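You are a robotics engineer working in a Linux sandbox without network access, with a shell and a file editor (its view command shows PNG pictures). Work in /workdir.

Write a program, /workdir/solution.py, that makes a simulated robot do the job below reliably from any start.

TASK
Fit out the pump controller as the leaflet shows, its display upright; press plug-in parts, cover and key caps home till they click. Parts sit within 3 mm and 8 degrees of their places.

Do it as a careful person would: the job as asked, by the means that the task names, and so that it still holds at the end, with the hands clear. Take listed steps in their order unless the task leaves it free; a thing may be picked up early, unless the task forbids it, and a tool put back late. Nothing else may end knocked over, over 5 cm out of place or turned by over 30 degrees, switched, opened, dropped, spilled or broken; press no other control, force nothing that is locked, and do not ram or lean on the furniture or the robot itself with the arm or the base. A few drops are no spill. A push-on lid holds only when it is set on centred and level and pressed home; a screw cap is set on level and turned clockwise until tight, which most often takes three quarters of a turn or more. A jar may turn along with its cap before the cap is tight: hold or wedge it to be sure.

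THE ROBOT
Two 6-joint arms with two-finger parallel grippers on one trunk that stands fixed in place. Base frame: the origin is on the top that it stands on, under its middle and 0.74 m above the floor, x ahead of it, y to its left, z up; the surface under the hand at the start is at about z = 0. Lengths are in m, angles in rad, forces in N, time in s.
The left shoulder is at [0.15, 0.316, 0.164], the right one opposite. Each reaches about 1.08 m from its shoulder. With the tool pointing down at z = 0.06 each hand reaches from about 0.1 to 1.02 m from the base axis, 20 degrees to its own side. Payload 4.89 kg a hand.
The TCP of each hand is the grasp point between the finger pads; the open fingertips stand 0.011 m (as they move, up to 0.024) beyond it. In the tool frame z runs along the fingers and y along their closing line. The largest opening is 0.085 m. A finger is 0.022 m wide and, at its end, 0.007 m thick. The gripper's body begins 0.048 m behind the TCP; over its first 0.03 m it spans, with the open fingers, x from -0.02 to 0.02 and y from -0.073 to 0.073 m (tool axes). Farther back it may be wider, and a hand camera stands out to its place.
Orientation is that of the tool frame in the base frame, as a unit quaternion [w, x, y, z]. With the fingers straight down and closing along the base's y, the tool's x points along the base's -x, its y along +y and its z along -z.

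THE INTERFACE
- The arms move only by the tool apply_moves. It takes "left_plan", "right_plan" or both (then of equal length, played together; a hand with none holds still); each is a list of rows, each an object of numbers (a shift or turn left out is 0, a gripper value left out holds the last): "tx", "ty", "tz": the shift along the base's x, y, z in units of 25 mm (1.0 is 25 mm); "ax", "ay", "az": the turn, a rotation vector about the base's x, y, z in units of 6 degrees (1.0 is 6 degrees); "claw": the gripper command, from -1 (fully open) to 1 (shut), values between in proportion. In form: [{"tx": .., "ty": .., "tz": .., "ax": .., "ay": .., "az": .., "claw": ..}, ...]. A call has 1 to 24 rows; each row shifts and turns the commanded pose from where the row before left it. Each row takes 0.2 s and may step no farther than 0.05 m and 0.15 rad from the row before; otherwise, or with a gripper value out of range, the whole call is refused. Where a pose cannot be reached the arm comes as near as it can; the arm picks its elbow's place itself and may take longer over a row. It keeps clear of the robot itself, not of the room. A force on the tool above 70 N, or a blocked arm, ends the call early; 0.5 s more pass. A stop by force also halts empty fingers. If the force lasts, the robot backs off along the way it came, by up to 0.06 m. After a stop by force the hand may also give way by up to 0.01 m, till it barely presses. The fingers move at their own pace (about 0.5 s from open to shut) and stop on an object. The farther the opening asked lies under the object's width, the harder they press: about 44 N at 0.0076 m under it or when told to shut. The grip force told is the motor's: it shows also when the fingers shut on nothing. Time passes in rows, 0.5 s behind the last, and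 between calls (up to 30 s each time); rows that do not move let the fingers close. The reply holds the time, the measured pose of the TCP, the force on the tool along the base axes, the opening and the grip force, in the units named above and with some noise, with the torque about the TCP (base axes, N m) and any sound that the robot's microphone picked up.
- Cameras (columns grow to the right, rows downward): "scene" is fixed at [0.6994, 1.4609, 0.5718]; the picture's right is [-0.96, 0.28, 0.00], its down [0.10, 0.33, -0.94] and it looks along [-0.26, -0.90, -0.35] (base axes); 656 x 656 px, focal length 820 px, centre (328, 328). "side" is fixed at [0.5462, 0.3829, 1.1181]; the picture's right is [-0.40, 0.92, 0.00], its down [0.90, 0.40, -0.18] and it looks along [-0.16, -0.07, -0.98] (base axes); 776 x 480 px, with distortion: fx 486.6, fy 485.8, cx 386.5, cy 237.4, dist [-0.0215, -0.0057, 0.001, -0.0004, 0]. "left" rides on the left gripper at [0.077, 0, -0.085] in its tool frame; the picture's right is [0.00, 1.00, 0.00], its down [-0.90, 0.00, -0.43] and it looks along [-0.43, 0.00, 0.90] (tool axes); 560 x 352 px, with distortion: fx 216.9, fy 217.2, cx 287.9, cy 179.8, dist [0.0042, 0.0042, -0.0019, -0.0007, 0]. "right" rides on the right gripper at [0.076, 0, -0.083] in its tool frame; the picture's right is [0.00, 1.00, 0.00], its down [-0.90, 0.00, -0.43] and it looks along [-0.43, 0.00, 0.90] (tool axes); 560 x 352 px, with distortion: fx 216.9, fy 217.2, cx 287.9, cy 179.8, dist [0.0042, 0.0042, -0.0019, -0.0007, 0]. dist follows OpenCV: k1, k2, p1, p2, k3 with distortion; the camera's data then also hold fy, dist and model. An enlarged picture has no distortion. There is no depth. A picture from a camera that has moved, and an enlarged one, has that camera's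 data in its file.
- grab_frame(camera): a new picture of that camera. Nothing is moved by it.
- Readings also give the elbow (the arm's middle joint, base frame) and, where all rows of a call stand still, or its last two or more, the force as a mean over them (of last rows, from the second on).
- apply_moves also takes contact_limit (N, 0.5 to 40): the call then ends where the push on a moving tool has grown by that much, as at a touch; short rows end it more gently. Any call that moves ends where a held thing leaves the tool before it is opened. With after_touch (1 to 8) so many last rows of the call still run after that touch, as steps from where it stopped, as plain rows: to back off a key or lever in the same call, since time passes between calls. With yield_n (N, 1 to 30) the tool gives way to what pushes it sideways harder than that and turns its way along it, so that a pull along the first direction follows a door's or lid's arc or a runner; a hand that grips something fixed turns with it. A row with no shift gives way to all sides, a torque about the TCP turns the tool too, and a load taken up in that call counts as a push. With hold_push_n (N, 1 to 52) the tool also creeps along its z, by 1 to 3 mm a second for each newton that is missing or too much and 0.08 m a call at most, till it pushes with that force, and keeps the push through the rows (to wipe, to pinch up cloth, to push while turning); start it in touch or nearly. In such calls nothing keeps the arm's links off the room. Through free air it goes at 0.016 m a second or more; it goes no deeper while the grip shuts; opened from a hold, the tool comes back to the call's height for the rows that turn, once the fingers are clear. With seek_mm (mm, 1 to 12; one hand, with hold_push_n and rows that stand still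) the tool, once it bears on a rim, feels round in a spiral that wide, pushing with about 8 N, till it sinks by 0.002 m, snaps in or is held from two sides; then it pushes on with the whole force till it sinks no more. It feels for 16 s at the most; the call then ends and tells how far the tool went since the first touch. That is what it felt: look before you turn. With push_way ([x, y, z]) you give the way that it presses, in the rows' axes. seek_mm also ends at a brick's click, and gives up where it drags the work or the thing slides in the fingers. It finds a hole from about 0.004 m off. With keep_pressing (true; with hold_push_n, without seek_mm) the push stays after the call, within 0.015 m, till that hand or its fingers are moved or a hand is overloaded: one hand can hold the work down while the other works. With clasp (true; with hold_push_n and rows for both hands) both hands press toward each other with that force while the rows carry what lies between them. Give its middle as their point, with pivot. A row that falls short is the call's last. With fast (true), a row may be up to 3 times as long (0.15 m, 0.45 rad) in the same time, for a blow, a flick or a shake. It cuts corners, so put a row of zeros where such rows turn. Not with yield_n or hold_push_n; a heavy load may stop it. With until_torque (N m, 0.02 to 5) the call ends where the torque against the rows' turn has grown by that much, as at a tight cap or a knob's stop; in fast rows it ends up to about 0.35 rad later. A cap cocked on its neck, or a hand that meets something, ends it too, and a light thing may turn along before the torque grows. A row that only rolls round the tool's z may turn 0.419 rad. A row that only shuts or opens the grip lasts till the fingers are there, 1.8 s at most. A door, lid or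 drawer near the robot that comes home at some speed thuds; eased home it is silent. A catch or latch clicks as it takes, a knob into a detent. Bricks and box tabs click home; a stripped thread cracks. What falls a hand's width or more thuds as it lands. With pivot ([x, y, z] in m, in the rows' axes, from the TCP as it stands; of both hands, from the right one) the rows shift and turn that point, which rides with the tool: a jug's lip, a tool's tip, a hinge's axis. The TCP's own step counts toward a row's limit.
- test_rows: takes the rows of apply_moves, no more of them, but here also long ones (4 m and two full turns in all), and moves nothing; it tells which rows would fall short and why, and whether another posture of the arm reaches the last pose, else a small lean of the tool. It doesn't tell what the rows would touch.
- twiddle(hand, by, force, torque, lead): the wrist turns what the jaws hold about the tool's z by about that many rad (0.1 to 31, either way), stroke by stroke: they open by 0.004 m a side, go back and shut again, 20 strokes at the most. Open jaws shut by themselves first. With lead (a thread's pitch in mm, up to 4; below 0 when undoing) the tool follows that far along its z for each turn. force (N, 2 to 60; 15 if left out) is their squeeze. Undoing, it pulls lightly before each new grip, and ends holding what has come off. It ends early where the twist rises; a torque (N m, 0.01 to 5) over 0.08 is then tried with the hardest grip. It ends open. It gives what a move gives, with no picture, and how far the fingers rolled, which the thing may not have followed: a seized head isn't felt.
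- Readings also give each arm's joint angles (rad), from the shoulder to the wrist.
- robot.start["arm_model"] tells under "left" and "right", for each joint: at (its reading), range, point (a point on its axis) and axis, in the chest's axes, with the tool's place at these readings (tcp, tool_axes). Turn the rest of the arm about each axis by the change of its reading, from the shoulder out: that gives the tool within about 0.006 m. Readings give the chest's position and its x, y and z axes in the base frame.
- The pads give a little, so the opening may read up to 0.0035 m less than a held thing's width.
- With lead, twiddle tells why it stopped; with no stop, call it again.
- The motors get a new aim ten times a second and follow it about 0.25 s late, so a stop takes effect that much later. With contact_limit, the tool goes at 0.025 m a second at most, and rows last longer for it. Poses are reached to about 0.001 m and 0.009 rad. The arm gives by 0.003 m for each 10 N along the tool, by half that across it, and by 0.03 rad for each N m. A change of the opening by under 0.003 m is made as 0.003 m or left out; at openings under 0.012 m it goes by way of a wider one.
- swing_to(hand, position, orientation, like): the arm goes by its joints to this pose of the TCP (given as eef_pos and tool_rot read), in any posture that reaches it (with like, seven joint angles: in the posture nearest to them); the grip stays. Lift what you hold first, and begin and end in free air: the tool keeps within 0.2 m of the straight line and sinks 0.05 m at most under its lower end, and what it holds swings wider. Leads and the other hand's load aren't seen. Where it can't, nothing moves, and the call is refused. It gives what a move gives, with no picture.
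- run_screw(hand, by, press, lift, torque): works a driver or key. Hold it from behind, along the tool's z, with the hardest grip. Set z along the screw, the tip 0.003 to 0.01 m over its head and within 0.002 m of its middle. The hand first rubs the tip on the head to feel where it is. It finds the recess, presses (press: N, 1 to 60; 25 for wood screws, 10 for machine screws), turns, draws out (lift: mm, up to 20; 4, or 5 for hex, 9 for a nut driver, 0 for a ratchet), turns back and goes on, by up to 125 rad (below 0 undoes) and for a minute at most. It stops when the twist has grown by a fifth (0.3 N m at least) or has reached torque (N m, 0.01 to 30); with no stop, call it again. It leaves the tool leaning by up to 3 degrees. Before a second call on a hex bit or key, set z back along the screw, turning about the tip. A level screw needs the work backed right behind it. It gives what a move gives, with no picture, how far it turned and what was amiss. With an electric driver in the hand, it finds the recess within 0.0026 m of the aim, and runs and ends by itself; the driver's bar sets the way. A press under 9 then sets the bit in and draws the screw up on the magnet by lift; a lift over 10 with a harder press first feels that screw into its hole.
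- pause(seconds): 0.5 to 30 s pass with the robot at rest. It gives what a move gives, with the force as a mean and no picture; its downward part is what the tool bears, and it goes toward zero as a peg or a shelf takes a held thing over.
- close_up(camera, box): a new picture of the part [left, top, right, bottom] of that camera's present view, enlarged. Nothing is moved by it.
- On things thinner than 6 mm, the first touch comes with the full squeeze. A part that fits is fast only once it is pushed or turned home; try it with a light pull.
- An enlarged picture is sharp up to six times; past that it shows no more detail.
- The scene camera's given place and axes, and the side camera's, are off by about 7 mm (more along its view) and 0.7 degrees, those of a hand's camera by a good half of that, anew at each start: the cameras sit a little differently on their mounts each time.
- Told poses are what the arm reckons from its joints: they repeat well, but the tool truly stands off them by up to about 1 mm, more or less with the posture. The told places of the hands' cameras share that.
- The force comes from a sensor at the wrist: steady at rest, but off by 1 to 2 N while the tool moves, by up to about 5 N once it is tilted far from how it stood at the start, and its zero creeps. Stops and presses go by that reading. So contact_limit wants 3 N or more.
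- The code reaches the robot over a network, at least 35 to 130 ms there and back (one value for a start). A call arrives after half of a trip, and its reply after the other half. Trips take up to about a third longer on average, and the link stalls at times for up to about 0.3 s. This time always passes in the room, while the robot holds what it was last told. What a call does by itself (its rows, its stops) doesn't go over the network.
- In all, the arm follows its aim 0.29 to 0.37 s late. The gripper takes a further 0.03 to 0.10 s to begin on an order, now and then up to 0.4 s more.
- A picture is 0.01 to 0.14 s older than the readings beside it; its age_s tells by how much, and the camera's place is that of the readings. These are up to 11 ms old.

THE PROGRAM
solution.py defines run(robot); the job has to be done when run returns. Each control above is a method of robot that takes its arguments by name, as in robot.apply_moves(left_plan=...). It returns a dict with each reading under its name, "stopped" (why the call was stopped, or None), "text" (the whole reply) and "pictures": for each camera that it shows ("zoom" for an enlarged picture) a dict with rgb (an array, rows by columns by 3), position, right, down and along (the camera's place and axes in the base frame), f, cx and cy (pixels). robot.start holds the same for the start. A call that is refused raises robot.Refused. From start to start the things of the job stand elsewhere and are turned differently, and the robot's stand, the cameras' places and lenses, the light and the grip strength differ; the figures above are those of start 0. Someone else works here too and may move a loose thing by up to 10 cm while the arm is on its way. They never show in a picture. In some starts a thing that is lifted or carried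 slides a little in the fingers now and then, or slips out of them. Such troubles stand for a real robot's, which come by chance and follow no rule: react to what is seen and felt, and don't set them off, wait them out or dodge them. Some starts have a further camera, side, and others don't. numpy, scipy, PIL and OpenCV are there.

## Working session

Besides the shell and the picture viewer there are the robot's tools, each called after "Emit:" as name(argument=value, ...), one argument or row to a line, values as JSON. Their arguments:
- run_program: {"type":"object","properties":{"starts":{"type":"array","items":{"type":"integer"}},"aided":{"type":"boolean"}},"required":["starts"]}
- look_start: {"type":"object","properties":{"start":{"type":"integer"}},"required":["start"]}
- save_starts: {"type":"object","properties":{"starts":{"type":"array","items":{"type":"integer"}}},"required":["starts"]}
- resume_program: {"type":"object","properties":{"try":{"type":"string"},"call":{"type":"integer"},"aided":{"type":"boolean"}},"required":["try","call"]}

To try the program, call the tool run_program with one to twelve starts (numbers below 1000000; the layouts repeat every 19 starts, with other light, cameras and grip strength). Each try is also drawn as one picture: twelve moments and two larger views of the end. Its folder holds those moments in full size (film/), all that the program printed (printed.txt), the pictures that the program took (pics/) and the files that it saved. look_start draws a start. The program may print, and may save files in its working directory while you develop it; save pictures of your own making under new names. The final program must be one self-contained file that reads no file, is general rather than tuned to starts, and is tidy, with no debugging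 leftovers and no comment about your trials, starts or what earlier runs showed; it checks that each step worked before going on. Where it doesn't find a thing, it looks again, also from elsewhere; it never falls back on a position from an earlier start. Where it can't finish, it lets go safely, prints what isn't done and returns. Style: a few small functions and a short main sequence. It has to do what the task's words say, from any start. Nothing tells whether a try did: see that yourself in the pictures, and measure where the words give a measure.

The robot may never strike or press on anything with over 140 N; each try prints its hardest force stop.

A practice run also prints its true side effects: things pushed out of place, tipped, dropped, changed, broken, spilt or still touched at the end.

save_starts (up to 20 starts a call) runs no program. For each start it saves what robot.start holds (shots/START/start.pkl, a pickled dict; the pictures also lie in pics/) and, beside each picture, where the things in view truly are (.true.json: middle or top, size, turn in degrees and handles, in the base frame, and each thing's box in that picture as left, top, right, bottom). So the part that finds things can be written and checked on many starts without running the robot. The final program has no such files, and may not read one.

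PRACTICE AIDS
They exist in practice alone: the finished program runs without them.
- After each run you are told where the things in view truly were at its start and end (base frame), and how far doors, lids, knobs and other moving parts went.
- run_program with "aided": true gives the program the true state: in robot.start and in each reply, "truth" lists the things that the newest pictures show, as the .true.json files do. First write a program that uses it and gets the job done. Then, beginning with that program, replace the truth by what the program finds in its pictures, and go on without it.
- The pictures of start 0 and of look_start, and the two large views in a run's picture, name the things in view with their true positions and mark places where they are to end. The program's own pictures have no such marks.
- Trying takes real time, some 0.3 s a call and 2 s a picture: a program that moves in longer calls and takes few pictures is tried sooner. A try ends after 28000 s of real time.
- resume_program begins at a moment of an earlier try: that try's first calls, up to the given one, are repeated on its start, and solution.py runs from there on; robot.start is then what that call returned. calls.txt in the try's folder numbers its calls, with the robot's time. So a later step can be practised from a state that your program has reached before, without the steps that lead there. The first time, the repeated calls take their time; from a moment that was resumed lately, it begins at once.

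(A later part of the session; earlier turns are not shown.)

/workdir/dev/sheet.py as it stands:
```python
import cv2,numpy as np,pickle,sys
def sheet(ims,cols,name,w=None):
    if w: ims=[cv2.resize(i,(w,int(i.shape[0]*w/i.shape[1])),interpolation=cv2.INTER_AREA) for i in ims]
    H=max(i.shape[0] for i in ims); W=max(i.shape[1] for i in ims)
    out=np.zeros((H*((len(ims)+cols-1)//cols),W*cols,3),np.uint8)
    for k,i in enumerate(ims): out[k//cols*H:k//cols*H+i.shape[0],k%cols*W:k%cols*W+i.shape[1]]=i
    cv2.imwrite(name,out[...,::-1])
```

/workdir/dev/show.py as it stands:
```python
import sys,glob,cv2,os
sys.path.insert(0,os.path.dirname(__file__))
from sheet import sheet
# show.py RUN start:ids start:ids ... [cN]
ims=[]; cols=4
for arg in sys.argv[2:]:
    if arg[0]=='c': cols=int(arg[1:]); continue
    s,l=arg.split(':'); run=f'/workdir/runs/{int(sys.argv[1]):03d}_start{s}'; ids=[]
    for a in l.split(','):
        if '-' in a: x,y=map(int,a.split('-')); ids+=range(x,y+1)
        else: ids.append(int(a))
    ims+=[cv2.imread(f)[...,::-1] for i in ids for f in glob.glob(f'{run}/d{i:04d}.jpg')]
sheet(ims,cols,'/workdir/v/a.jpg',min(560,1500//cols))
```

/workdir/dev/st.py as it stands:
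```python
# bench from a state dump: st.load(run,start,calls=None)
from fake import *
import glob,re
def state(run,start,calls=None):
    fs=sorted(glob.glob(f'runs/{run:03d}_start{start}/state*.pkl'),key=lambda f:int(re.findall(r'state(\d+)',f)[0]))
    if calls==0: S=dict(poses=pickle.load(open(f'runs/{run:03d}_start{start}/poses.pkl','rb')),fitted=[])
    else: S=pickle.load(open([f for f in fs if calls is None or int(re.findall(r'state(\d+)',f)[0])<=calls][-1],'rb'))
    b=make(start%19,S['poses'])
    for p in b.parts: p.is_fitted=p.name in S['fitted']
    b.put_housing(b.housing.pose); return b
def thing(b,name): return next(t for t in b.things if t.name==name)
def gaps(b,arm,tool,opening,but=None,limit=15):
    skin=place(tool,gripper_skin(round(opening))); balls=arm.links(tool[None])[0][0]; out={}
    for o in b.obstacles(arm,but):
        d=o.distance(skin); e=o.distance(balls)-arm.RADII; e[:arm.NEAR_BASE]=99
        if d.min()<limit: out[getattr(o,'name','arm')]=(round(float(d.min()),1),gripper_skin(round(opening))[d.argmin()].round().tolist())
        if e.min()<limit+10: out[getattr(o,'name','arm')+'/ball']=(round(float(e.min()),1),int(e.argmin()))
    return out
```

View /workdir/runs/020_start8/film.png

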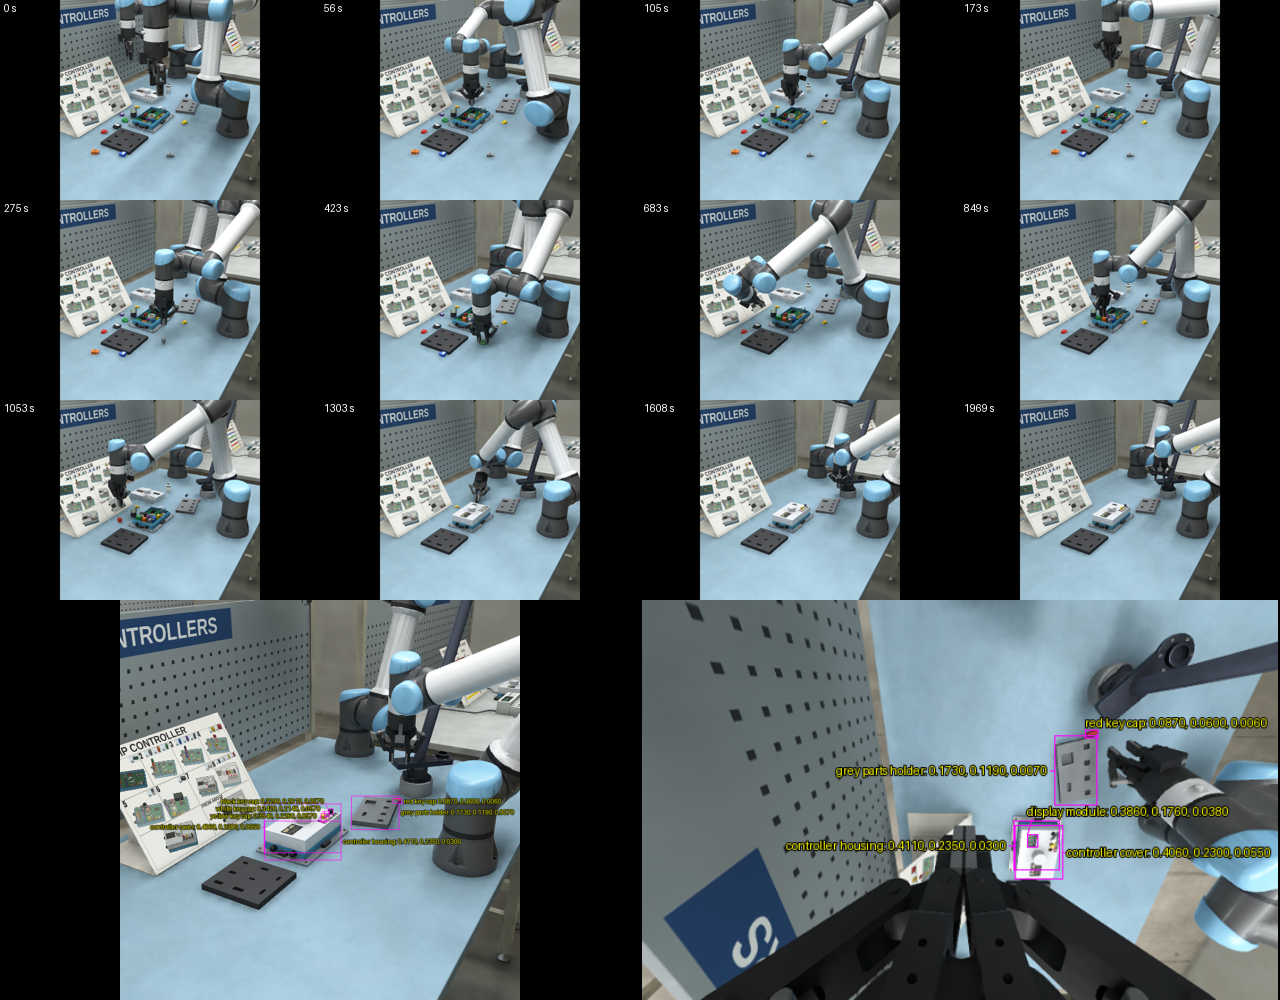

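```bash
cd /workdir; grep -B3 -A4 "passed its limit" runs/020_start9/log.txt | cut -c1-260; python3 dev/show.py 20 8:234,235,236,239 c2; cd dev; python3 p5.py 20 8 'red key cap' 0 | cut -c1-330
```

```text
[1446|1030] DONE black key cap cpu 166
[1457|1038] locate white key cap left True ['#272', '#273'] [0.97, 0.84] (277.6,204.0,6.0) +x off=0.0 yaw=-82.8 moved [-0.0, -0.7, -1.2] [-2.0, -0.2, 1.1]
[1457|1038] seating_plan white key cap left False 0.0s
[1479|1049]   send {'claw': {'claw': 1.0}} stopped: the force on the tool passed its limit at 70  heard: None F [-0.7, 1.8, 1.3]  []
[1480|1050] take white key cap left #274 a=0.95 seen [0.2, 0.5, 0.0] [0.0, 0.0, -1.6] width 27.1/26/38 tool (271.5,191.0,53.7) -z off=20.1 yaw=5.8 held [0.9, 0.0, 1.1] [-0.2, 0.1, 0.1]
[1486|1054] hold True #275 a=0.75 slid [-2.1, -0.5, -0.8] [-0.1, -11.9, 0.1] w=27.1
[1492|1057]   send {'contact_limit': 3} stopped:  the force on the tool changed by as much as  heard: None F [-2.0, 2.9, 2.6] part in housing (176.3,67.3,4.8) +x off=0.4 yaw=104.8 []
[1495|1059] put white key cap (329.6,55.8,4.8) +x off=0.4 yaw=-29.9
red key cap [87.2 59.5  6. ] [-0.9  0.4  0. ] other [ 293.2 -186.5  560. ]
[0.64, -0.29, -0.71] [-0.64, 0.29, -0.71] 12.0 {'mast': (-14.5, [20.0, -65.0, -46.0]), 'grey holder': (-4.2, [0.0, 16.0, 24.0])} -22.9 self [3.] [-59.] 
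[0.64, -0.29, -0.71] [0.64, -0.29, 0.71] 12.0 {'mast': (-14.5, [-20.0, 65.0, -46.0]), 'grey holder': (-4.2, [0.0, -16.0, 24.0])} -22.9 self [3.] [121.] 
[0.52, -0.24, -0.82] [-0.75, 0.34, -0.57] 12.0 {'mast': (-18.0, [-20.0, -65.0, -57.0]), 'mast/ball': (11.7, 17), 'grey holder': (-5.3, [0.0, 16.0, 24.0])} -27.8 self [3.] [-56.] 
[0.75, -0.34, -0.57] [0.52, -0.24, 0.82] 12.0 {'mast': (-23.2, [-20.0, 65.0, -46.0]), 'grey holder': (-3.0, [0.0, -16.0, 24.0])} -31.6 self [3.] [119.] 

[-0.14, -0.31, -0.94] [-0.39, -0.86, 0.34] 26.0 {'grey holder': (-1.2, [-8.0, -28.0, 17.0])} -2.2 self [3.] [-116.] 
[-0.14, -0.31, -0.94] [0.39, 0.86, -0.34] 26.0 {'grey holder': (-1.2, [8.0, 28.0, 17.0])} -2.2 self [3.] [64.] 
[-0.07, -0.16, -0.98] [-0.41, -0.9, 0.17] 26.0 {'mast/ball': (6.0, 17), 'grey holder': (-2.3, [-11.0, -22.0, 24.0])} -4.0 self [3.] [-123.] 
[-0.52, 0.24, -0.82] [-0.75, 0.34, 0.57] 12.0 {'grey holder': (-4.5, [-8.0, 20.0, 17.0])} -5.5 self [3.] [-23.] 
[-0.52, 0.24, -0.82] [0.75, -0.34, -0.57] 12.0 {'grey holder': (-4.5, [8.0, -20.0, 17.0])} -5.5 self [3.] [157.] 

plan ([-0.11, -0.24, -0.97], [-0.4, -0.88, 0.26], np.float64(26.0), {'grey holder': (2.4, [-11.0, -22.0, 24.0])}, np.float64(1.4), 'self', array([6.]), array([-121.]), [True, True]) [0.9 0.5 0. ]
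spots 60
[299.5  71.9   6. ] [ 0.9 -0.5  0. ] True 0.3
[322.1  58.9   6. ] [-0.9  0.5  0. ] True 0.4
[323.8  65.4   6. ] [-1.  0.  0.] True 0.5
[310.8  78.4   6. ] [-0. -1.  0.] True 0.7
[296.4 118.7   6. ] [ 0.5 -0.9  0. ] True 1.0
0 [1.2] {'mast/ball': (18.7, 17)}; 30 [8.3] {'mast/ball': (18.7, 17)}; 80 [8.7] {'mast/ball': (18.7, 17)}; 150 [8.7] {'mast/ball': (18.7, 17)}; 250 [8.7] {'mast/ball': (18.7, 17)}; 350 [8.7] {'mast/ball': (18.7, 17)}; 
```

View /workdir/v/a.jpg

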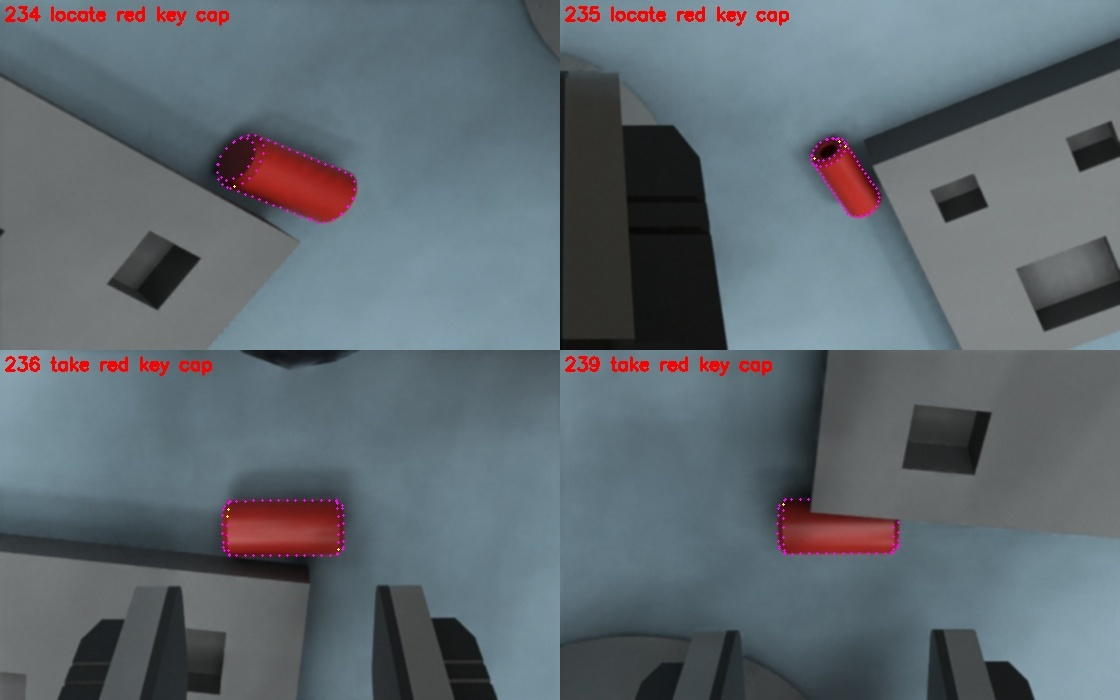

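```bash
cd /workdir && ls && wc -l src/*.py && ls runs | tail -30
```

```text
build.py
dev
lst.py
pics
runs
shots
solution.py
src
start0
v
  185 src/a_geometry.py
  171 src/b_things.py
  237 src/c_vision.py
  221 src/d_arm.py
  276 src/e_bench.py
  368 src/f_job.py
   26 src/z_data.py
    8 src/z_dbg.py
   88 src/z_dev.py
    3 src/z_skip.py
    6 src/z_survey.py
 1589 total
014_start0
014_start3
015_start3
015_start5
016_start3
016_start5
017_start0
017_start1
017_start13
017_start14
017_start2
017_start4
018_start1
018_start13
018_start2
018_start4
018_start6
018_start7
019_start1
020_start1
020_start10
020_start11
020_start12
020_start13
020_start15
020_start16
020_start17
020_start18
020_start8
020_start9
```

```bash
cd /workdir && cat src/a_geometry.py src/b_things.py
```

```text
"""Fit out the pump controller: plug-in parts, cover and key caps, in the leaflet's order.

The hand cameras find every thing by matching a model of its edges. A part that lies on its side is
taken with a leaning hand and stood on its foot, then taken from above and pressed into its seat.
Lengths are in mm, angles in degrees, poses are 4 x 4 matrices in the robot's base frame.
"""
from collections import namedtuple
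from contextlib import suppress
from functools import cache, partial
from itertools import chain, islice, pairwise, product
from operator import itemgetter

import cv2
import numpy as np
from numpy.linalg import inv, norm
from scipy.linalg import block_diag
from scipy.optimize import least_squares
from scipy.spatial.distance import cdist
from scipy.spatial.transform import Rotation

# ---------------------------------------------------------------- geometry

X, Y, Z = np.eye(3)


def unit(vectors):
    return vectors / np.maximum(norm(vectors, axis=-1, keepdims=True), 1e-9)


def frame(origin=(0, 0, 0), axes=np.eye(3)):
    pose = np.eye(4)
    pose[:3, :3], pose[:3, 3] = axes, origin
    return pose


def shift(x=0, y=0, z=0):
    return frame((x, y, z))


def turn(axis, degrees=1):
    return frame(axes=Rotation.from_rotvec(np.radians(degrees) * np.asarray(axis)).as_matrix())


def place(pose, points):
    return points @ pose[:3, :3].T + pose[:3, 3]


def step_between(a, b):
    """The shift and the rotation vector that lead from pose a to pose b."""
    return b[:3, 3] - a[:3, 3], Rotation.from_matrix(b[:3, :3] @ a[:3, :3].T).as_rotvec(degrees=True)


def stepped(pose, move, spin):
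    return frame(pose[:3, 3] + move, turn(spin)[:3, :3] @ pose[:3, :3])


def is_near(a, b, millimetres, degrees):
    move, spin = step_between(a, b)
    return norm(move) < millimetres and norm(spin) < degrees


def heading_of(pose):
    return np.degrees(np.arctan2(pose[1, 0], pose[0, 0]))


def levelled(pose):
    """The pose upright on the bench, with its place and heading kept."""
    return shift(*pose[:2, 3]) @ turn(Z, heading_of(pose))


def raised(pose, height):
    """The pose, lifted to that height if it is lower."""
    return shift(z=max(height - pose[2, 3], 0)) @ pose


def line(a, b, millimetres=40, degrees=7):
    """Poses along the straight way from a to b, without a."""
    move, spin = step_between(a, b)
    count = int(max(norm(move) / millimetres, norm(spin) / degrees)) + 1
    return [stepped(a, move * k / count, spin * k / count) for k in range(1, count + 1)]


def ring(centre, radius, count):
    return [centre + radius * turn(Z, 360 * k / count)[:3, 0] for k in range(count)]


def block(x, y, width, depth, bottom, top, is_round=False):
    return [x, y, (bottom + top) / 2, width / 2, depth / 2, (top - bottom) / 2, is_round]


def rod(x, y, diameter, bottom, top):
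    return block(x, y, diameter, diameter, bottom, top, True)


def drum(diameter, length, chamfer=1.2):
    return [rod(0, 0, diameter, chamfer, length - chamfer), rod(0, 0, diameter - 2 * chamfer, 0, length)]


def segment(a, b, pitch):
    """Samples of a straight edge, each a point and a direction."""
    count = max(2, round(norm(b - a) / pitch))
    share = (np.arange(count)[:, None] + 0.8) / (count + 0.6)
    return np.hstack([a + (b - a) * share, np.tile(unit(b - a), (count, 1))])


def outline(centre, a, b, pitch):
    """Samples of the rectangle whose half sides are the vectors a and b."""
    corners = np.array([a + b, b - a, -a - b, a - b]) + centre
    return np.vstack([segment(corners[k - 1], corners[k], pitch) for k in range(4)])


def rectangle(x, y, width, depth, z, pitch=4):
    return outline((x, y, z), X * width / 2, Y * depth / 2, pitch)


def circle(x, y, diameter, z, pitch=3):
    angles = np.linspace(0, 2 * np.pi, max(8, round(np.pi * diameter / pitch)), endpoint=False)[:, None]
    outward = X * np.cos(angles) + Y * np.sin(angles)
    return np.hstack([outward * diameter / 2 + (x, y, z), np.cross(Z, outward)])


def rims(solid, pitch):
    """Samples of all the edges of a block or rod."""
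    x, y, z, a, b, c, is_round = solid
    if is_round:
        return np.vstack([circle(x, y, 2 * a, z + side * c, pitch) for side in (-1, 1)])
    corners = [np.array([x + i * a, y + j * b, z]) for i, j in product((-1, 1), repeat=2)]
    return np.vstack([rectangle(x, y, 2 * a, 2 * b, z + side * c, pitch) for side in (-1, 1)]
                     + [segment(corner - c * Z, corner + c * Z, pitch) for corner in corners])


def beyond_box(offset, half):
    return norm(np.maximum(offset - half, 0), axis=-1) + np.minimum((offset - half).max(-1), 0)


class Shape:
    """Upright blocks and rods, and the edges by which a camera knows them."""

    def __init__(self, solids, edges=(), pitch=None):
        table = np.array(solids, float)
        self.centres, self.halves, self.is_round = table[:, :3], table[:, 3:6], table[:, 6] > 0
        self.low, self.high = (self.centres - self.halves).min(0), (self.centres + self.halves).max(0)
        self.middle, self.size, self.pitch = (self.low + self.high) / 2, self.high - self.low, pitch
        self.edges = np.vstack([np.empty((0, 6)), *edges, *(rims(solid, pitch) for solid in table if pitch)])

    def distance(self, points):
        """How far the points lie outside the shape; negative inside."""
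        found = beyond_box(np.abs(points - self.middle), self.size / 2)
        near = found < 30
        offset = np.abs(points[near][:, None] - self.centres)
        offset[..., 0] = np.where(self.is_round, np.hypot(offset[..., 0], offset[..., 1]), offset[..., 0])
        offset[..., 1] *= ~self.is_round
        found[near] = beyond_box(offset, self.halves).min(-1)
        return found

    def hides(self, points, eye, margin=-0.15):
        """Whether the shape lies between each point and the eye."""
        start, way, halves = points[:, None] - self.centres, (eye - points)[:, None] + 1e-9, self.halves + margin
        near, far = np.sort([(-halves - start) / way, (halves - start) / way], axis=0)
        a, b = (way[..., :2] ** 2).sum(-1), (start[..., :2] * way[..., :2]).sum(-1)
        root = np.sqrt(np.maximum(b * b - a * ((start[..., :2] ** 2).sum(-1) - halves[:, 0] ** 2), 0))
        enter = np.maximum(near.max(-1), np.where(self.is_round, (-b - root) / a, 0))
        leave = np.minimum(far.min(-1), np.where(self.is_round, (-b + root) / a, 1))
        return (np.maximum(enter, 0) < np.minimum(leave, 1)).any(1)

    def edges_from(self, eye):
        """The edge samples that show from the eye, the flanks of the rods included."""
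        found = [self.edges]
        for centre, half in zip(self.centres[self.is_round], self.halves[self.is_round]) if self.pitch else ():
            across = unit(np.cross(Z, eye - centre)) * half[0]
            found += [segment(flank - half[2] * Z, flank + half[2] * Z, self.pitch)
                      for flank in (centre - across, centre + across)]
        found = np.vstack(found)
        return found[~self.hides(found[:, :3], eye)]

    def skin(self, spacing):
        """Points spread over the surface of each solid."""
        found = []
        for centre, half, is_round in zip(self.centres, self.halves, self.is_round):
            cube = np.array(list(product(*(np.linspace(-1, 1, int(2 * size / spacing) + 2) for size in half))))
            cube = cube[np.abs(cube).max(1) == 1]
            if is_round:
                cube[:, :2] /= np.maximum(norm(cube[:, :2], axis=1, keepdims=True), 1)
            found.append(centre + half * cube)
        return np.vstack(found)


# ---------------------------------------------------------------- the things of the job

STUB = 9  # length of the end that goes into a socket
BOARD = 21  # height of a seated foot over the bench
KEYS = {"black": 75, "white": 57, "yellow": 39, "red": 21}  # x of the key stems
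KEY_ROW = -34
TINTS = {"mat": (-0.19, 0.09), "grey": (-0.04, 0.02), "red": (0.6, 0), "orange": (0.5, -0.5), "yellow": (0.08, -0.7),
         "green": (-0.55, -0.35), "blue": (-0.42, 0.5), "purple": (0.2, 0.45)}  # log of red and blue over green


class Thing:
    """Anything on the bench. Its frame stands in the middle of its foot, z up; pose is None until it is seen."""

    def __init__(self, name, shape, colours=(), pose=None):
        self.name, self.shape, self.colours, self.pose = name, shape, colours, pose
        self.rests, self.seat, self.sign, self.pockets = [np.eye(4)], np.eye(4), None, []
        self.span = 1.8 * shape.size.max() + 30  # height of a picture that shows it well
        self.headings = np.arange(0, 360, 5 if self.span > 200 else 7.5)  # those at which it is looked for

    def distance(self, points):
        return self.shape.distance(place(inv(self.pose), points))

    def centre(self):
        return place(self.pose, self.shape.middle)


class Part(Thing):
    """A thing to be fitted.

    seat: its pose in the housing. hold: how far over its foot the fingertips reach when it is pressed in.
    jaw: its width there. sign: if it has a half-turned twin of the same outline, light points and dark points
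    of one face, that face's normal, and the half turn. rests: how it may lie, the upright way first.
    turns: the headings from which it can be taken from above. twins: those that leave it the same.
    """

    def __init__(self, name, shape, colours, seat, hold, jaw, sign=None, is_round=False):
        super().__init__(name, shape, colours)
        self.seat, self.hold, self.jaw, self.sign = seat, hold, jaw, sign
        self.is_round, self.clicks, self.is_fitted = is_round, True, False
        self.tried = []  # the tool's poses at which it has been reached for
        self.rests = [self.resting(up) for up in ((Z, X, -Z) if is_round else (Z, X, -X, Y, -Y, -Z))]
        self.turns = [turn(Z, heading) for heading in range(0, 360, 15 if is_round else 180)]
        self.twins = self.turns if is_round or not sign else self.turns[:1]

    @property
    def lying(self):
        return [rest @ twin for rest in self.rests[1:-1] for twin in self.twins]

    def resting(self, up):
        """Its pose on the bench, over the origin, with that axis of its own upward."""
        side = np.roll(np.abs(up), 1)
        pose = frame(axes=[side, np.cross(up, side), up])
        return shift(*(Z * (self.shape.size @ np.abs(up)) / 2 - place(pose, self.shape.middle))) @ pose

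    def nearest_rest(self, pose):
        return max((rest @ twin for rest in self.rests for twin in self.twins), key=lambda rest: rest[2, :3] @ pose[2, :3])


def half_turn(axis, about):
    return frame(about) @ turn(axis, 180) @ frame(-np.asarray(about))


def plug_in(name, colour, size, stub, seat, marks=()):
    """A body on a stub; marks (y, z, width, height) are the label or the wire holes on its broad faces."""
    thick, wide, long = size
    edges = [outline((side * thick / 2, y, z), Y * w / 2, Z * h / 2, 2) for side in (-1, 1) for y, z, w, h in marks]
    shape = Shape([block(0, 0, *stub, 0, STUB), block(0, 0, thick, wide, STUB, long)], edges, pitch=2)
    return Part(name, shape, [colour], shift(*seat[:2], BOARD) @ turn(Z, seat[2]), 15.5, thick)


def terminal_plug(colour, poles, stub, y):
    holes = [(5.2 * k - 2.6 * (poles - 1), 16.4, 3.3, 5.1) for k in range(poles)]
    return plug_in(f"{colour} plug", colour, (14, 5 * poles + 4, 29), stub, (-68, y, 0), holes)


def capacitor():
    shape = Shape(drum(28, 55), [circle(0, 0, 21.7, 55), circle(0, 0, 28, 40), circle(0, 0, 28, 45.6)], pitch=3)
    sign = (circle(0, 0, 24, 55)[:, :3], circle(0, 0, 10, 55)[:, :3], Z, half_turn(X, shape.middle))
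    part = Part("capacitor", shape, ["grey", "black"], shift(z=BOARD), 38, 28, sign, is_round=True)
    part.clicks = False  # it stands loose in its ring
    return part


def display():
    shape = Shape([block(0, 0, 8, 24, 0, STUB), block(0, 0, 30, 50, STUB, 33)],
                  [rectangle(3.35, 0, 17.7, 44, 33, 2)], pitch=3)
    row = np.array([(0, y, 33) for y in (-20, -18, -16, 16, 18, 20)])
    sign = (row + 6.8 * X, row - 6.8 * X, Z, half_turn(Z, shape.middle))
    return Part("display", shape, ["black"], shift(52, 24, BOARD) @ turn(Z, 90), 19, 30, sign)


def cover():
    marks = [(52, 24, 45, 25), (-54, 0, 51, 33.3), (48, -48, 71.5, 11), (0, 0, 176, 116)]
    edges = [rectangle(*mark, 32) for mark in marks] + [circle(x, KEY_ROW, 13.8, 32) for x in KEYS.values()]
    shape = Shape([block(0, 0, 176, 116, 0, 32), rod(0, 0, 40, 32, 53)], edges + [circle(0, 0, 40, 52)])
    part = Part("cover", shape, ["grey"], shift(z=28), 36, 40, is_round=True)
    part.rests = part.twins = [np.eye(4)]
    return part


def key_cap(colour):
    shape = Shape(drum(12, 26), pitch=2)
    sign = (circle(0, 0, 8.2, 0)[:, :3], circle(0, 0, 1.5, 0)[:, :3], -Z, half_turn(X, shape.middle))
    seat = shift(KEYS[colour], KEY_ROW, 44)
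    return Part(f"{colour} key cap", shape, [colour.replace("white", "grey")], seat, 19.5, 12, sign, is_round=True)


def parts_in_order():
    return [
        terminal_plug("grey", 2, (7, 11), -31),
        terminal_plug("orange", 3, (8, 15), 0),
        terminal_plug("green", 4, (8, 20), 33),
        plug_in("blue relay", "blue", (13, 21, 27), (7, 17), (-35, -31, 0), [(0, 18, 16.4, 8.5)]),
        plug_in("flow module", "purple", (12, 16, 27), (5, 12), (-35, 0, 0), [(0, 18, 11.4, 8.6)]),
        plug_in("black relay", "black", (14, 29, 33), (9, 24), (-35, 31, 0), [(0, 21.3, 24.6, 14.4)]),
        plug_in("yellow fuse", "yellow", (12, 18, 25), (5, 14), (-2, -39, 90)),
        plug_in("red fuse", "red", (12, 22, 25), (5, 18), (0, 39, 90)),
        capacitor(),
        display(),
        cover(),
        *(key_cap(colour) for colour in KEYS),
    ]


def housing():
    """The housing in its jig; x points away from the cable glands, y toward the leaflet."""
    sockets = [(-68, 33, 13.6, 25.6), (-68, 0, 13.6, 20.6), (-68, -31, 12.6, 16.6), (-35, 31, 14.6, 29.6),
               (-35, 0, 10.6, 17.6), (-35, -31, 12.6, 22.6), (0, 39, 23.6, 10.6), (-2, -39, 19.6, 10.6),
               (52, 24, 29.6, 13.6)]
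    solids = [block(0, 0, 206.4, 146.2, 0, 8), block(0, 0, 176, 116, 0, 20), block(0, 0, 200, 30, 0, 16),
              block(0, 0, 30, 140, 0, 16), rod(0, 0, 35, 20, 31.7)]
    for side in (-1, 1):
        solids += [block(side * 85.5, 0, 5, 116, 0, 30), block(0, side * 55.5, 176, 5, 0, 30),
                   block(side * 84.4, 0, 2.7, 111.5, 30, 34), block(0, side * 54.4, 171.5, 2.7, 30, 34),
                   block(-95.5, side * 29, 15, 16, 8, 26)]
    solids += [block(*socket, 20, 30) for socket in sockets] + [rod(x, KEY_ROW, 4.4, 20, 52) for x in KEYS.values()]
    edges = [rectangle(*socket, 30) for socket in sockets] + [circle(0, 0, 35, 31.7), circle(0, 0, 28.6, 30.7)]
    return Thing("housing", Shape(solids, edges + [rectangle(0, 0, 206.4, 146.2, 8, 8)]), [*TINTS][1:] + ["black"])


def holder(colour, size, pockets):
    edges = [rectangle(0, 0, *size, 14, 6)] + [rectangle(*pocket, 14, 6) for pocket in pockets]
    thing = Thing(f"{colour} holder", Shape([block(0, 0, *size, 0, 14)], edges), [colour])
    thing.pockets = [(np.array([x, y, 4]), np.sort(mouth)) for x, y, *mouth in pockets]
    return thing


def leaflet():
    """Its frame lies in the leaning front board."""
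    panels = [(x, z, 49, 42.7) for x in (-150.6, -50.2, 50.2, 150.6) for z in (140, 228)]
    panels += [(-100.4, 52.5, 99, 42.2), (100.4, 52.5, 99, 42.2), (104, 46.5, 53, 34.5), (0, 151.5, 210, 151.5)]
    edges = [outline(x * X + z * Z, a * X, b * Z, 15) for x, z, a, b in panels]
    thing = Thing("leaflet", Shape([block(0, 50, 420, 100, 0, 303)], edges), ["grey"])
    thing.rests = [shift(y=-73) @ turn(X, -29)]
    return thing


def furnishings():
    return [
        leaflet(),
        holder("black", (144, 152), [(-48, 48, 9.3, 21.4), (0, 48, 9.3, 16.4), (48, 48, 8.3, 12.4), (-48, -6, 10.3, 25.4),
                                     (0, -6, 6.3, 13.4), (48, -6, 8.3, 18.4), (-30, -56, 19.4, 6.6), (30, -56, 15.4, 6.6)]),
        holder("grey", (172, 100), [(-38, 24, 25.6, 9.8), (44, 24, 29.8, 29.8)] + [(x, -26, 14, 14) for x in (-66, -22, 22, 66)]),
    ]


BACK_WALL = Shape([block(0, 500, 3000, 200, -100, 900)])  # in the housing's frame
ARM_BASE = Shape([rod(0, 0, 160, 0, 250)])
MAST = Shape([rod(0, 0, 100, 0, 60), block(0, 0, 140, 60, 60, 105), block(-35, 0, 50, 36, 60, 1000)])
```

```bash
cd /workdir && cat src/c_vision.py
```

```text
# ---------------------------------------------------------------- seeing

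RESTING = np.array([8, 8, 0.3, 0.3, 0.3, 8])  # how far a guessed pose may be off: shifts, then turns
LEVEL = np.array([8, 8, 8, 0.7, 0.7, 8])
LOOSE = np.array([8, 8, 4, 6, 6, 8])
HELD = np.array([0.5, 3, 0.3, 8, 1, 1])  # in the camera's axes
MARKED = 0.2  # least log contrast of a sign
score_of = itemgetter(1)


class Sight:
    """What a hand camera takes in from its told pose; blinds are the (shape, pose) pairs that may hide something."""

    def __init__(self, camera, told, lens, blinds):
        self.camera, self.told, self.blinds = camera, told, blinds
        self.focal, self.principal = lens["f"], np.array([lens["cx"], lens["cy"]]) - 0.5
        self.size = np.array(lens["rgb"].shape[1::-1])

    @property
    def pose(self):
        return self.told @ self.camera.mount

    @property
    def eye(self):
        return self.pose[:3, 3]

    def pixels(self, points):
        local = place(inv(self.pose), points)
        return local[..., :2] * self.focal / np.maximum(local[..., 2:], 1) + self.principal

    def pixel_size(self, point):
        return max(place(inv(self.pose), point)[2], 1) / self.focal

    def at_height(self, points, height):
        """Where the lines of sight through the points have that height."""
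        return points + (self.eye - points) * (height - points[:, 2:]) / (self.eye[2] - points[:, 2:])

    def shows(self, points, but=None):
        pixels = self.pixels(points)
        seen = ((pixels > 6) & (pixels < self.size - 7)).all(1)
        for shape, pose in self.blinds:
            if shape is not but:
                seen[seen] = ~shape.hides(place(inv(pose), points[seen]), place(inv(pose), self.eye), 0.3)
        return seen

    def edges(self, shape, pose):
        """Points and directions of the shape's edges that face the camera."""
        edges = shape.edges_from(place(inv(pose), self.eye))
        return place(pose, edges[:, :3]), edges[:, 3:] @ pose[:3, :3].T

    def share_in_view(self, shape, pose):
        """How much of the shape's near side is in the picture and hidden by nothing."""
        return self.shows(self.edges(shape, pose)[0], shape).mean()

    def box(self, point, span):
        """The part of the view that has the point in its middle and is about span high there."""
        half = np.round(self.size / 2 * np.clip(span / self.pixel_size(point) / self.size[1], 1 / 6, 1))
        middle = np.clip(np.round(self.pixels(point)), half, self.size - half)
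        return [int(value) for value in (*(middle - half), *(middle + half))]


class View(Sight):
    """One picture of a hand camera."""

    def __init__(self, sight, picture):
        super().__init__(sight.camera, sight.told, picture, sight.blinds)
        self.rgb = cv2.GaussianBlur(picture["rgb"].astype(np.float32), (0, 0), 0.8)
        self.grain = np.median(norm(self.rgb[2:] - self.rgb[:-2], axis=2)) / 2

    def sample(self, image, points):
        """The image's values where the points lie in the picture, 0 outside it."""
        pixels = np.clip(self.pixels(points), -9, 9999).astype(np.float32)
        return cv2.remap(image, pixels.reshape(len(points), -1, 2), None, cv2.INTER_LINEAR).reshape(
            points.shape[:-1] + image.shape[2:])

    def edge_field(self, blur):
        """For each pixel the direction of the edge there, as a doubled angle, weak edges fading out."""
        smooth = cv2.GaussianBlur(self.rgb, (0, 0), max(blur / 3, 0.5))
        gradient = np.gradient(smooth, axis=0) - 1j * np.gradient(smooth, axis=1)
        doubled = (gradient ** 2).sum(2)
        doubled /= np.abs(doubled) + (self.grain + 12 / max(blur, 2)) ** 2
        return cv2.GaussianBlur(np.dstack([doubled.real, doubled.imag]).astype(np.float32), (0, 0), blur / 2)

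    def colour_map(self, colours):
        """1 where the picture has one of the named colours, judged against the mat's."""
        logs = np.log(self.rgb + 20) - np.log(self.camera.mat + 20)
        tint, shade = logs[..., [0, 2]] - logs[..., [1]] + TINTS["mat"], logs.mean(2)
        nearest = np.argmin([norm(tint - known, axis=2) for known in TINTS.values()], axis=0)
        maps = {colour: nearest == k for k, colour in enumerate(TINTS)}
        maps["black"] = maps["grey"] & (shade < -0.45) | maps["mat"] & (shade < -0.75)
        maps["grey"] &= shade > -0.6
        maps["mat"] &= shade > -0.75
        return np.any([maps[colour] for colour in colours], axis=0).astype(np.float32)

    def mat_colour(self):
        """The commonest light blue of the picture."""
        rgb = self.rgb.reshape(-1, 3)
        rgb = rgb[(rgb[:, 1] > 70) & (rgb[:, 2] > 1.03 * rgb[:, 0]) & (rgb[:, 2] < 250)]
        tint = np.log((rgb[:, [0, 2]] + 20) / (rgb[:, [1]] + 20))
        usual = norm(tint - np.median(tint, axis=0), axis=1)
        return np.median(rgb[usual <= np.median(usual)], axis=0)


def match_edges(view, shape, pose, reach):
    """Edge points of the model, the way across each, and how far that way the picture has its edge (or NaN)."""
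    points, along = view.edges(shape, pose)
    seen = view.shows(points, but=shape)
    points, along = points[seen], along[seen]
    across = unit(np.cross(points - view.eye, along))
    if not len(points):
        return points, across, np.empty(0)
    step = 0.7 * view.pixel_size(points.mean(0))
    count = max(round(reach / step), 4) + 2
    offsets = np.arange(-count, count + 1) * step
    comb = points[:, None] + offsets[:, None] * across[:, None]
    profile = np.mean([view.sample(view.rgb, comb + k * step * along[:, None]) for k in (-3, 0, 3)], axis=0)
    slope = norm(profile[:, 2:] - profile[:, :-2], axis=2) / 1.4
    before, here, after, offsets = slope[:, :-2], slope[:, 1:-1], slope[:, 2:], offsets[2:-2]
    is_edge = (here >= before) & (here > after) & (here > 1.5 * view.grain + 0.8)
    merit = is_edge * np.sqrt(here) * np.exp(-(offsets / offsets[-1]) ** 2)
    exact = offsets + step * (before - after) / np.minimum(2 * (before - 2 * here + after), -1e-6)
    return points, across, np.where(is_edge.any(1), exact[np.arange(len(points)), merit.argmax(1)], np.nan)


def fit(views, shape, guess, slack, reach, axes=np.eye(3)):
    """The pose near the guess at which the shape's edges lie best on those of the views."""
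    axes = block_diag(axes, axes)
    pose, moved, prior = guess, np.zeros(6), axes / slack ** 2 @ axes.T
    for reach in np.geomspace(reach, max(reach / 6, 0.8), 4):
        pivot, table = place(pose, shape.middle), []
        for view in views:
            points, across, offset = match_edges(view, shape, pose, reach)
            weight = 2 / (0.2 + view.pixel_size(pivot)) ** 2 / (1 + len(points)) ** 0.4 + np.zeros(len(points))
            table.append(np.column_stack([across, np.radians(np.cross(points - pivot, across)), offset, weight]))
        table, step = np.vstack(table), np.zeros(6)
        rows, offsets, weights = np.split(table[np.isfinite(table[:, 6])], [6, 7], axis=1)
        for spread in np.geomspace(reach / 2, reach / 5, 4):
            weighted = (rows * weights / (1 + ((offsets - rows @ step[:, None]) / spread) ** 2)).T
            step = np.linalg.solve(weighted @ rows + prior, weighted @ offsets[:, 0] - prior @ moved)
        pose, moved = frame(pivot + step[:3]) @ turn(step[3:]) @ frame(-pivot) @ pose, moved + step
    return pose


def agreement(view, shape, pose, least=0.3):
    """The share of the model's visible edges that the picture has; less if under the least share is visible."""
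    tolerance = 0.4 + 0.8 * view.pixel_size(place(pose, shape.middle))
    offset = match_edges(view, shape, pose, 2 * tolerance)[2]
    return (np.abs(offset) < tolerance).sum() / max(len(offset), least * len(shape.edges))


def search(view, thing, rest, spot, reach):
    """Rough poses round the spot, the best two among its headings."""
    shape, step = thing.shape, max(reach / 11, 1)
    grid = np.array(list(product(np.arange(-11, 12) * step, repeat=2)))
    grid = grid[norm(grid, axis=1) <= reach] @ [X, Y]
    field = view.edge_field(1.2 * step / view.pixel_size(spot))
    results, stride = [], len(shape.edges) // 200 + 1
    for heading in thing.headings:
        pose = shift(*spot[:2]) @ turn(Z, heading) @ rest
        points, along = (part[::stride] for part in view.edges(shape, pose))
        doubled = np.exp(2j * np.angle((view.pixels(points + along) - view.pixels(points)) @ [1, 1j]))
        scores = (view.sample(field, grid[:, None] + points) @ [1, 1j] / doubled).real.sum(1)
        scores /= max(len(points), 0.4 * len(shape.edges) / stride)
        results.append((scores.max(), frame(grid[scores.argmax()]) @ pose))
    scores = np.array([score for score, _ in results])
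    peaks = scores * (scores >= np.roll(scores, 1)) * (scores >= np.roll(scores, -1))
    return [results[k][1] for k in np.argsort(-peaks)[:2]]


def facing(sight, thing, pose):
    """How squarely the camera faces the thing's sign, as a cosine."""
    _, dark, normal, _ = thing.sign
    return unit(sight.eye - place(pose, dark[0])) @ pose[:3, :3] @ normal


def oriented(views, thing, pose):
    """The pose or its half-turned twin, if the pictures show that the twin has the sign in the right place."""
    if not thing.sign:
        return pose
    *marks, _, half = thing.sign
    evidence = 0
    for view, (twin, side) in product(views, [(pose, 1), (pose @ half, -1)]):
        points = [place(twin, mark) for mark in marks]
        if view.shows(points[1], thing.shape).all():
            light, dark = (np.median(view.sample(view.rgb, each).sum(1)) + 15 for each in points)
            evidence += side * max(facing(view, thing, twin) - 0.3, 0) * (np.log(light / dark) - MARKED)
    return pose if evidence >= 0 else pose @ half


def colour_share(view, thing, pose):
    """How much of the thing's visible surface has its colours; in the shade, grey looks like the mat."""
    shape = thing.shape
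    skin = shape.skin(shape.size.max() / 7)
    skin = skin[~shape.hides(skin, place(inv(pose), view.eye))]
    points = place(pose, shape.middle + 0.85 * (skin - shape.middle))
    return view.sample(view.colour_map(thing.colours + ["mat"] * ("grey" in thing.colours)), points).mean()


def isolation(view, shape, pose):
    """How much of the picture just round the shape is bare mat, known things left aside."""
    points, along = view.edges(shape, pose)
    across = 2.5 * unit(np.cross(points - view.eye, along))
    beside = np.vstack([points + across, points - across])
    beyond = beside + 150 * unit(beside - view.eye)
    is_free = view.shows(beyond, shape) & ~shape.hides(place(inv(pose), beyond), place(inv(pose), view.eye), 1.5)
    return (view.sample(view.colour_map(["mat"]), beside) @ is_free + 3) / (is_free.sum() + 3)


def likeness(view, thing, pose):
    """From 0 to 1, how well the picture shows the thing at that pose."""
    score = agreement(view, thing.shape, pose)
    if isinstance(thing, Part) and score > 0.5:
        shares = view.share_in_view(thing.shape, pose), isolation(view, thing.shape, pose), colour_share(view, thing, pose)
        score *= np.minimum(np.add(shares, (0.35, 0.2, 0.45)), 1).prod()
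    return score


def recognise(view, thing, spot, reach, rests, slack):
    """The thing's likeliest pose near the spot, and how alike it is to the picture."""
    poses = [oriented([view], thing, fit([view], thing.shape, guess, slack, max(reach / 6, 2.5)))
             for rest in rests for guess in search(view, thing, rest, spot, reach)]
    return max(((pose, likeness(view, thing, pose)) for pose in poses), key=score_of)


def likely_spots(view, thing):
    """Where the picture has a patch of the thing's colours and size, the likeliest first."""
    span = np.arange(-480, 481, 3.0)
    grid = np.dstack(np.meshgrid(view.eye[0] + span, view.eye[1] + span, 10.0)).reshape(len(span), -1, 3)
    inner, outer = np.sort(thing.shape.size)[1] / 9, np.sort(thing.shape.size)[1] / 3 + 2
    own, mat = (view.sample(view.colour_map(colours), grid) for colours in (thing.colours, ["mat"]))
    patch = cv2.GaussianBlur(own, (0, 0), inner) - cv2.GaussianBlur(own, (0, 0), outer)
    patch *= 0.3 + cv2.GaussianBlur(mat, (0, 0), outer)
    is_peak = (patch > 0.04) & (patch == cv2.dilate(patch, np.ones((int(3 * inner) + 5,) * 2)))
    spots = grid[is_peak][np.argsort(-patch[is_peak])]
    return view.at_height(spots, np.mean([place(rest, thing.shape.middle)[2] for rest in thing.rests[:2]]))
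```

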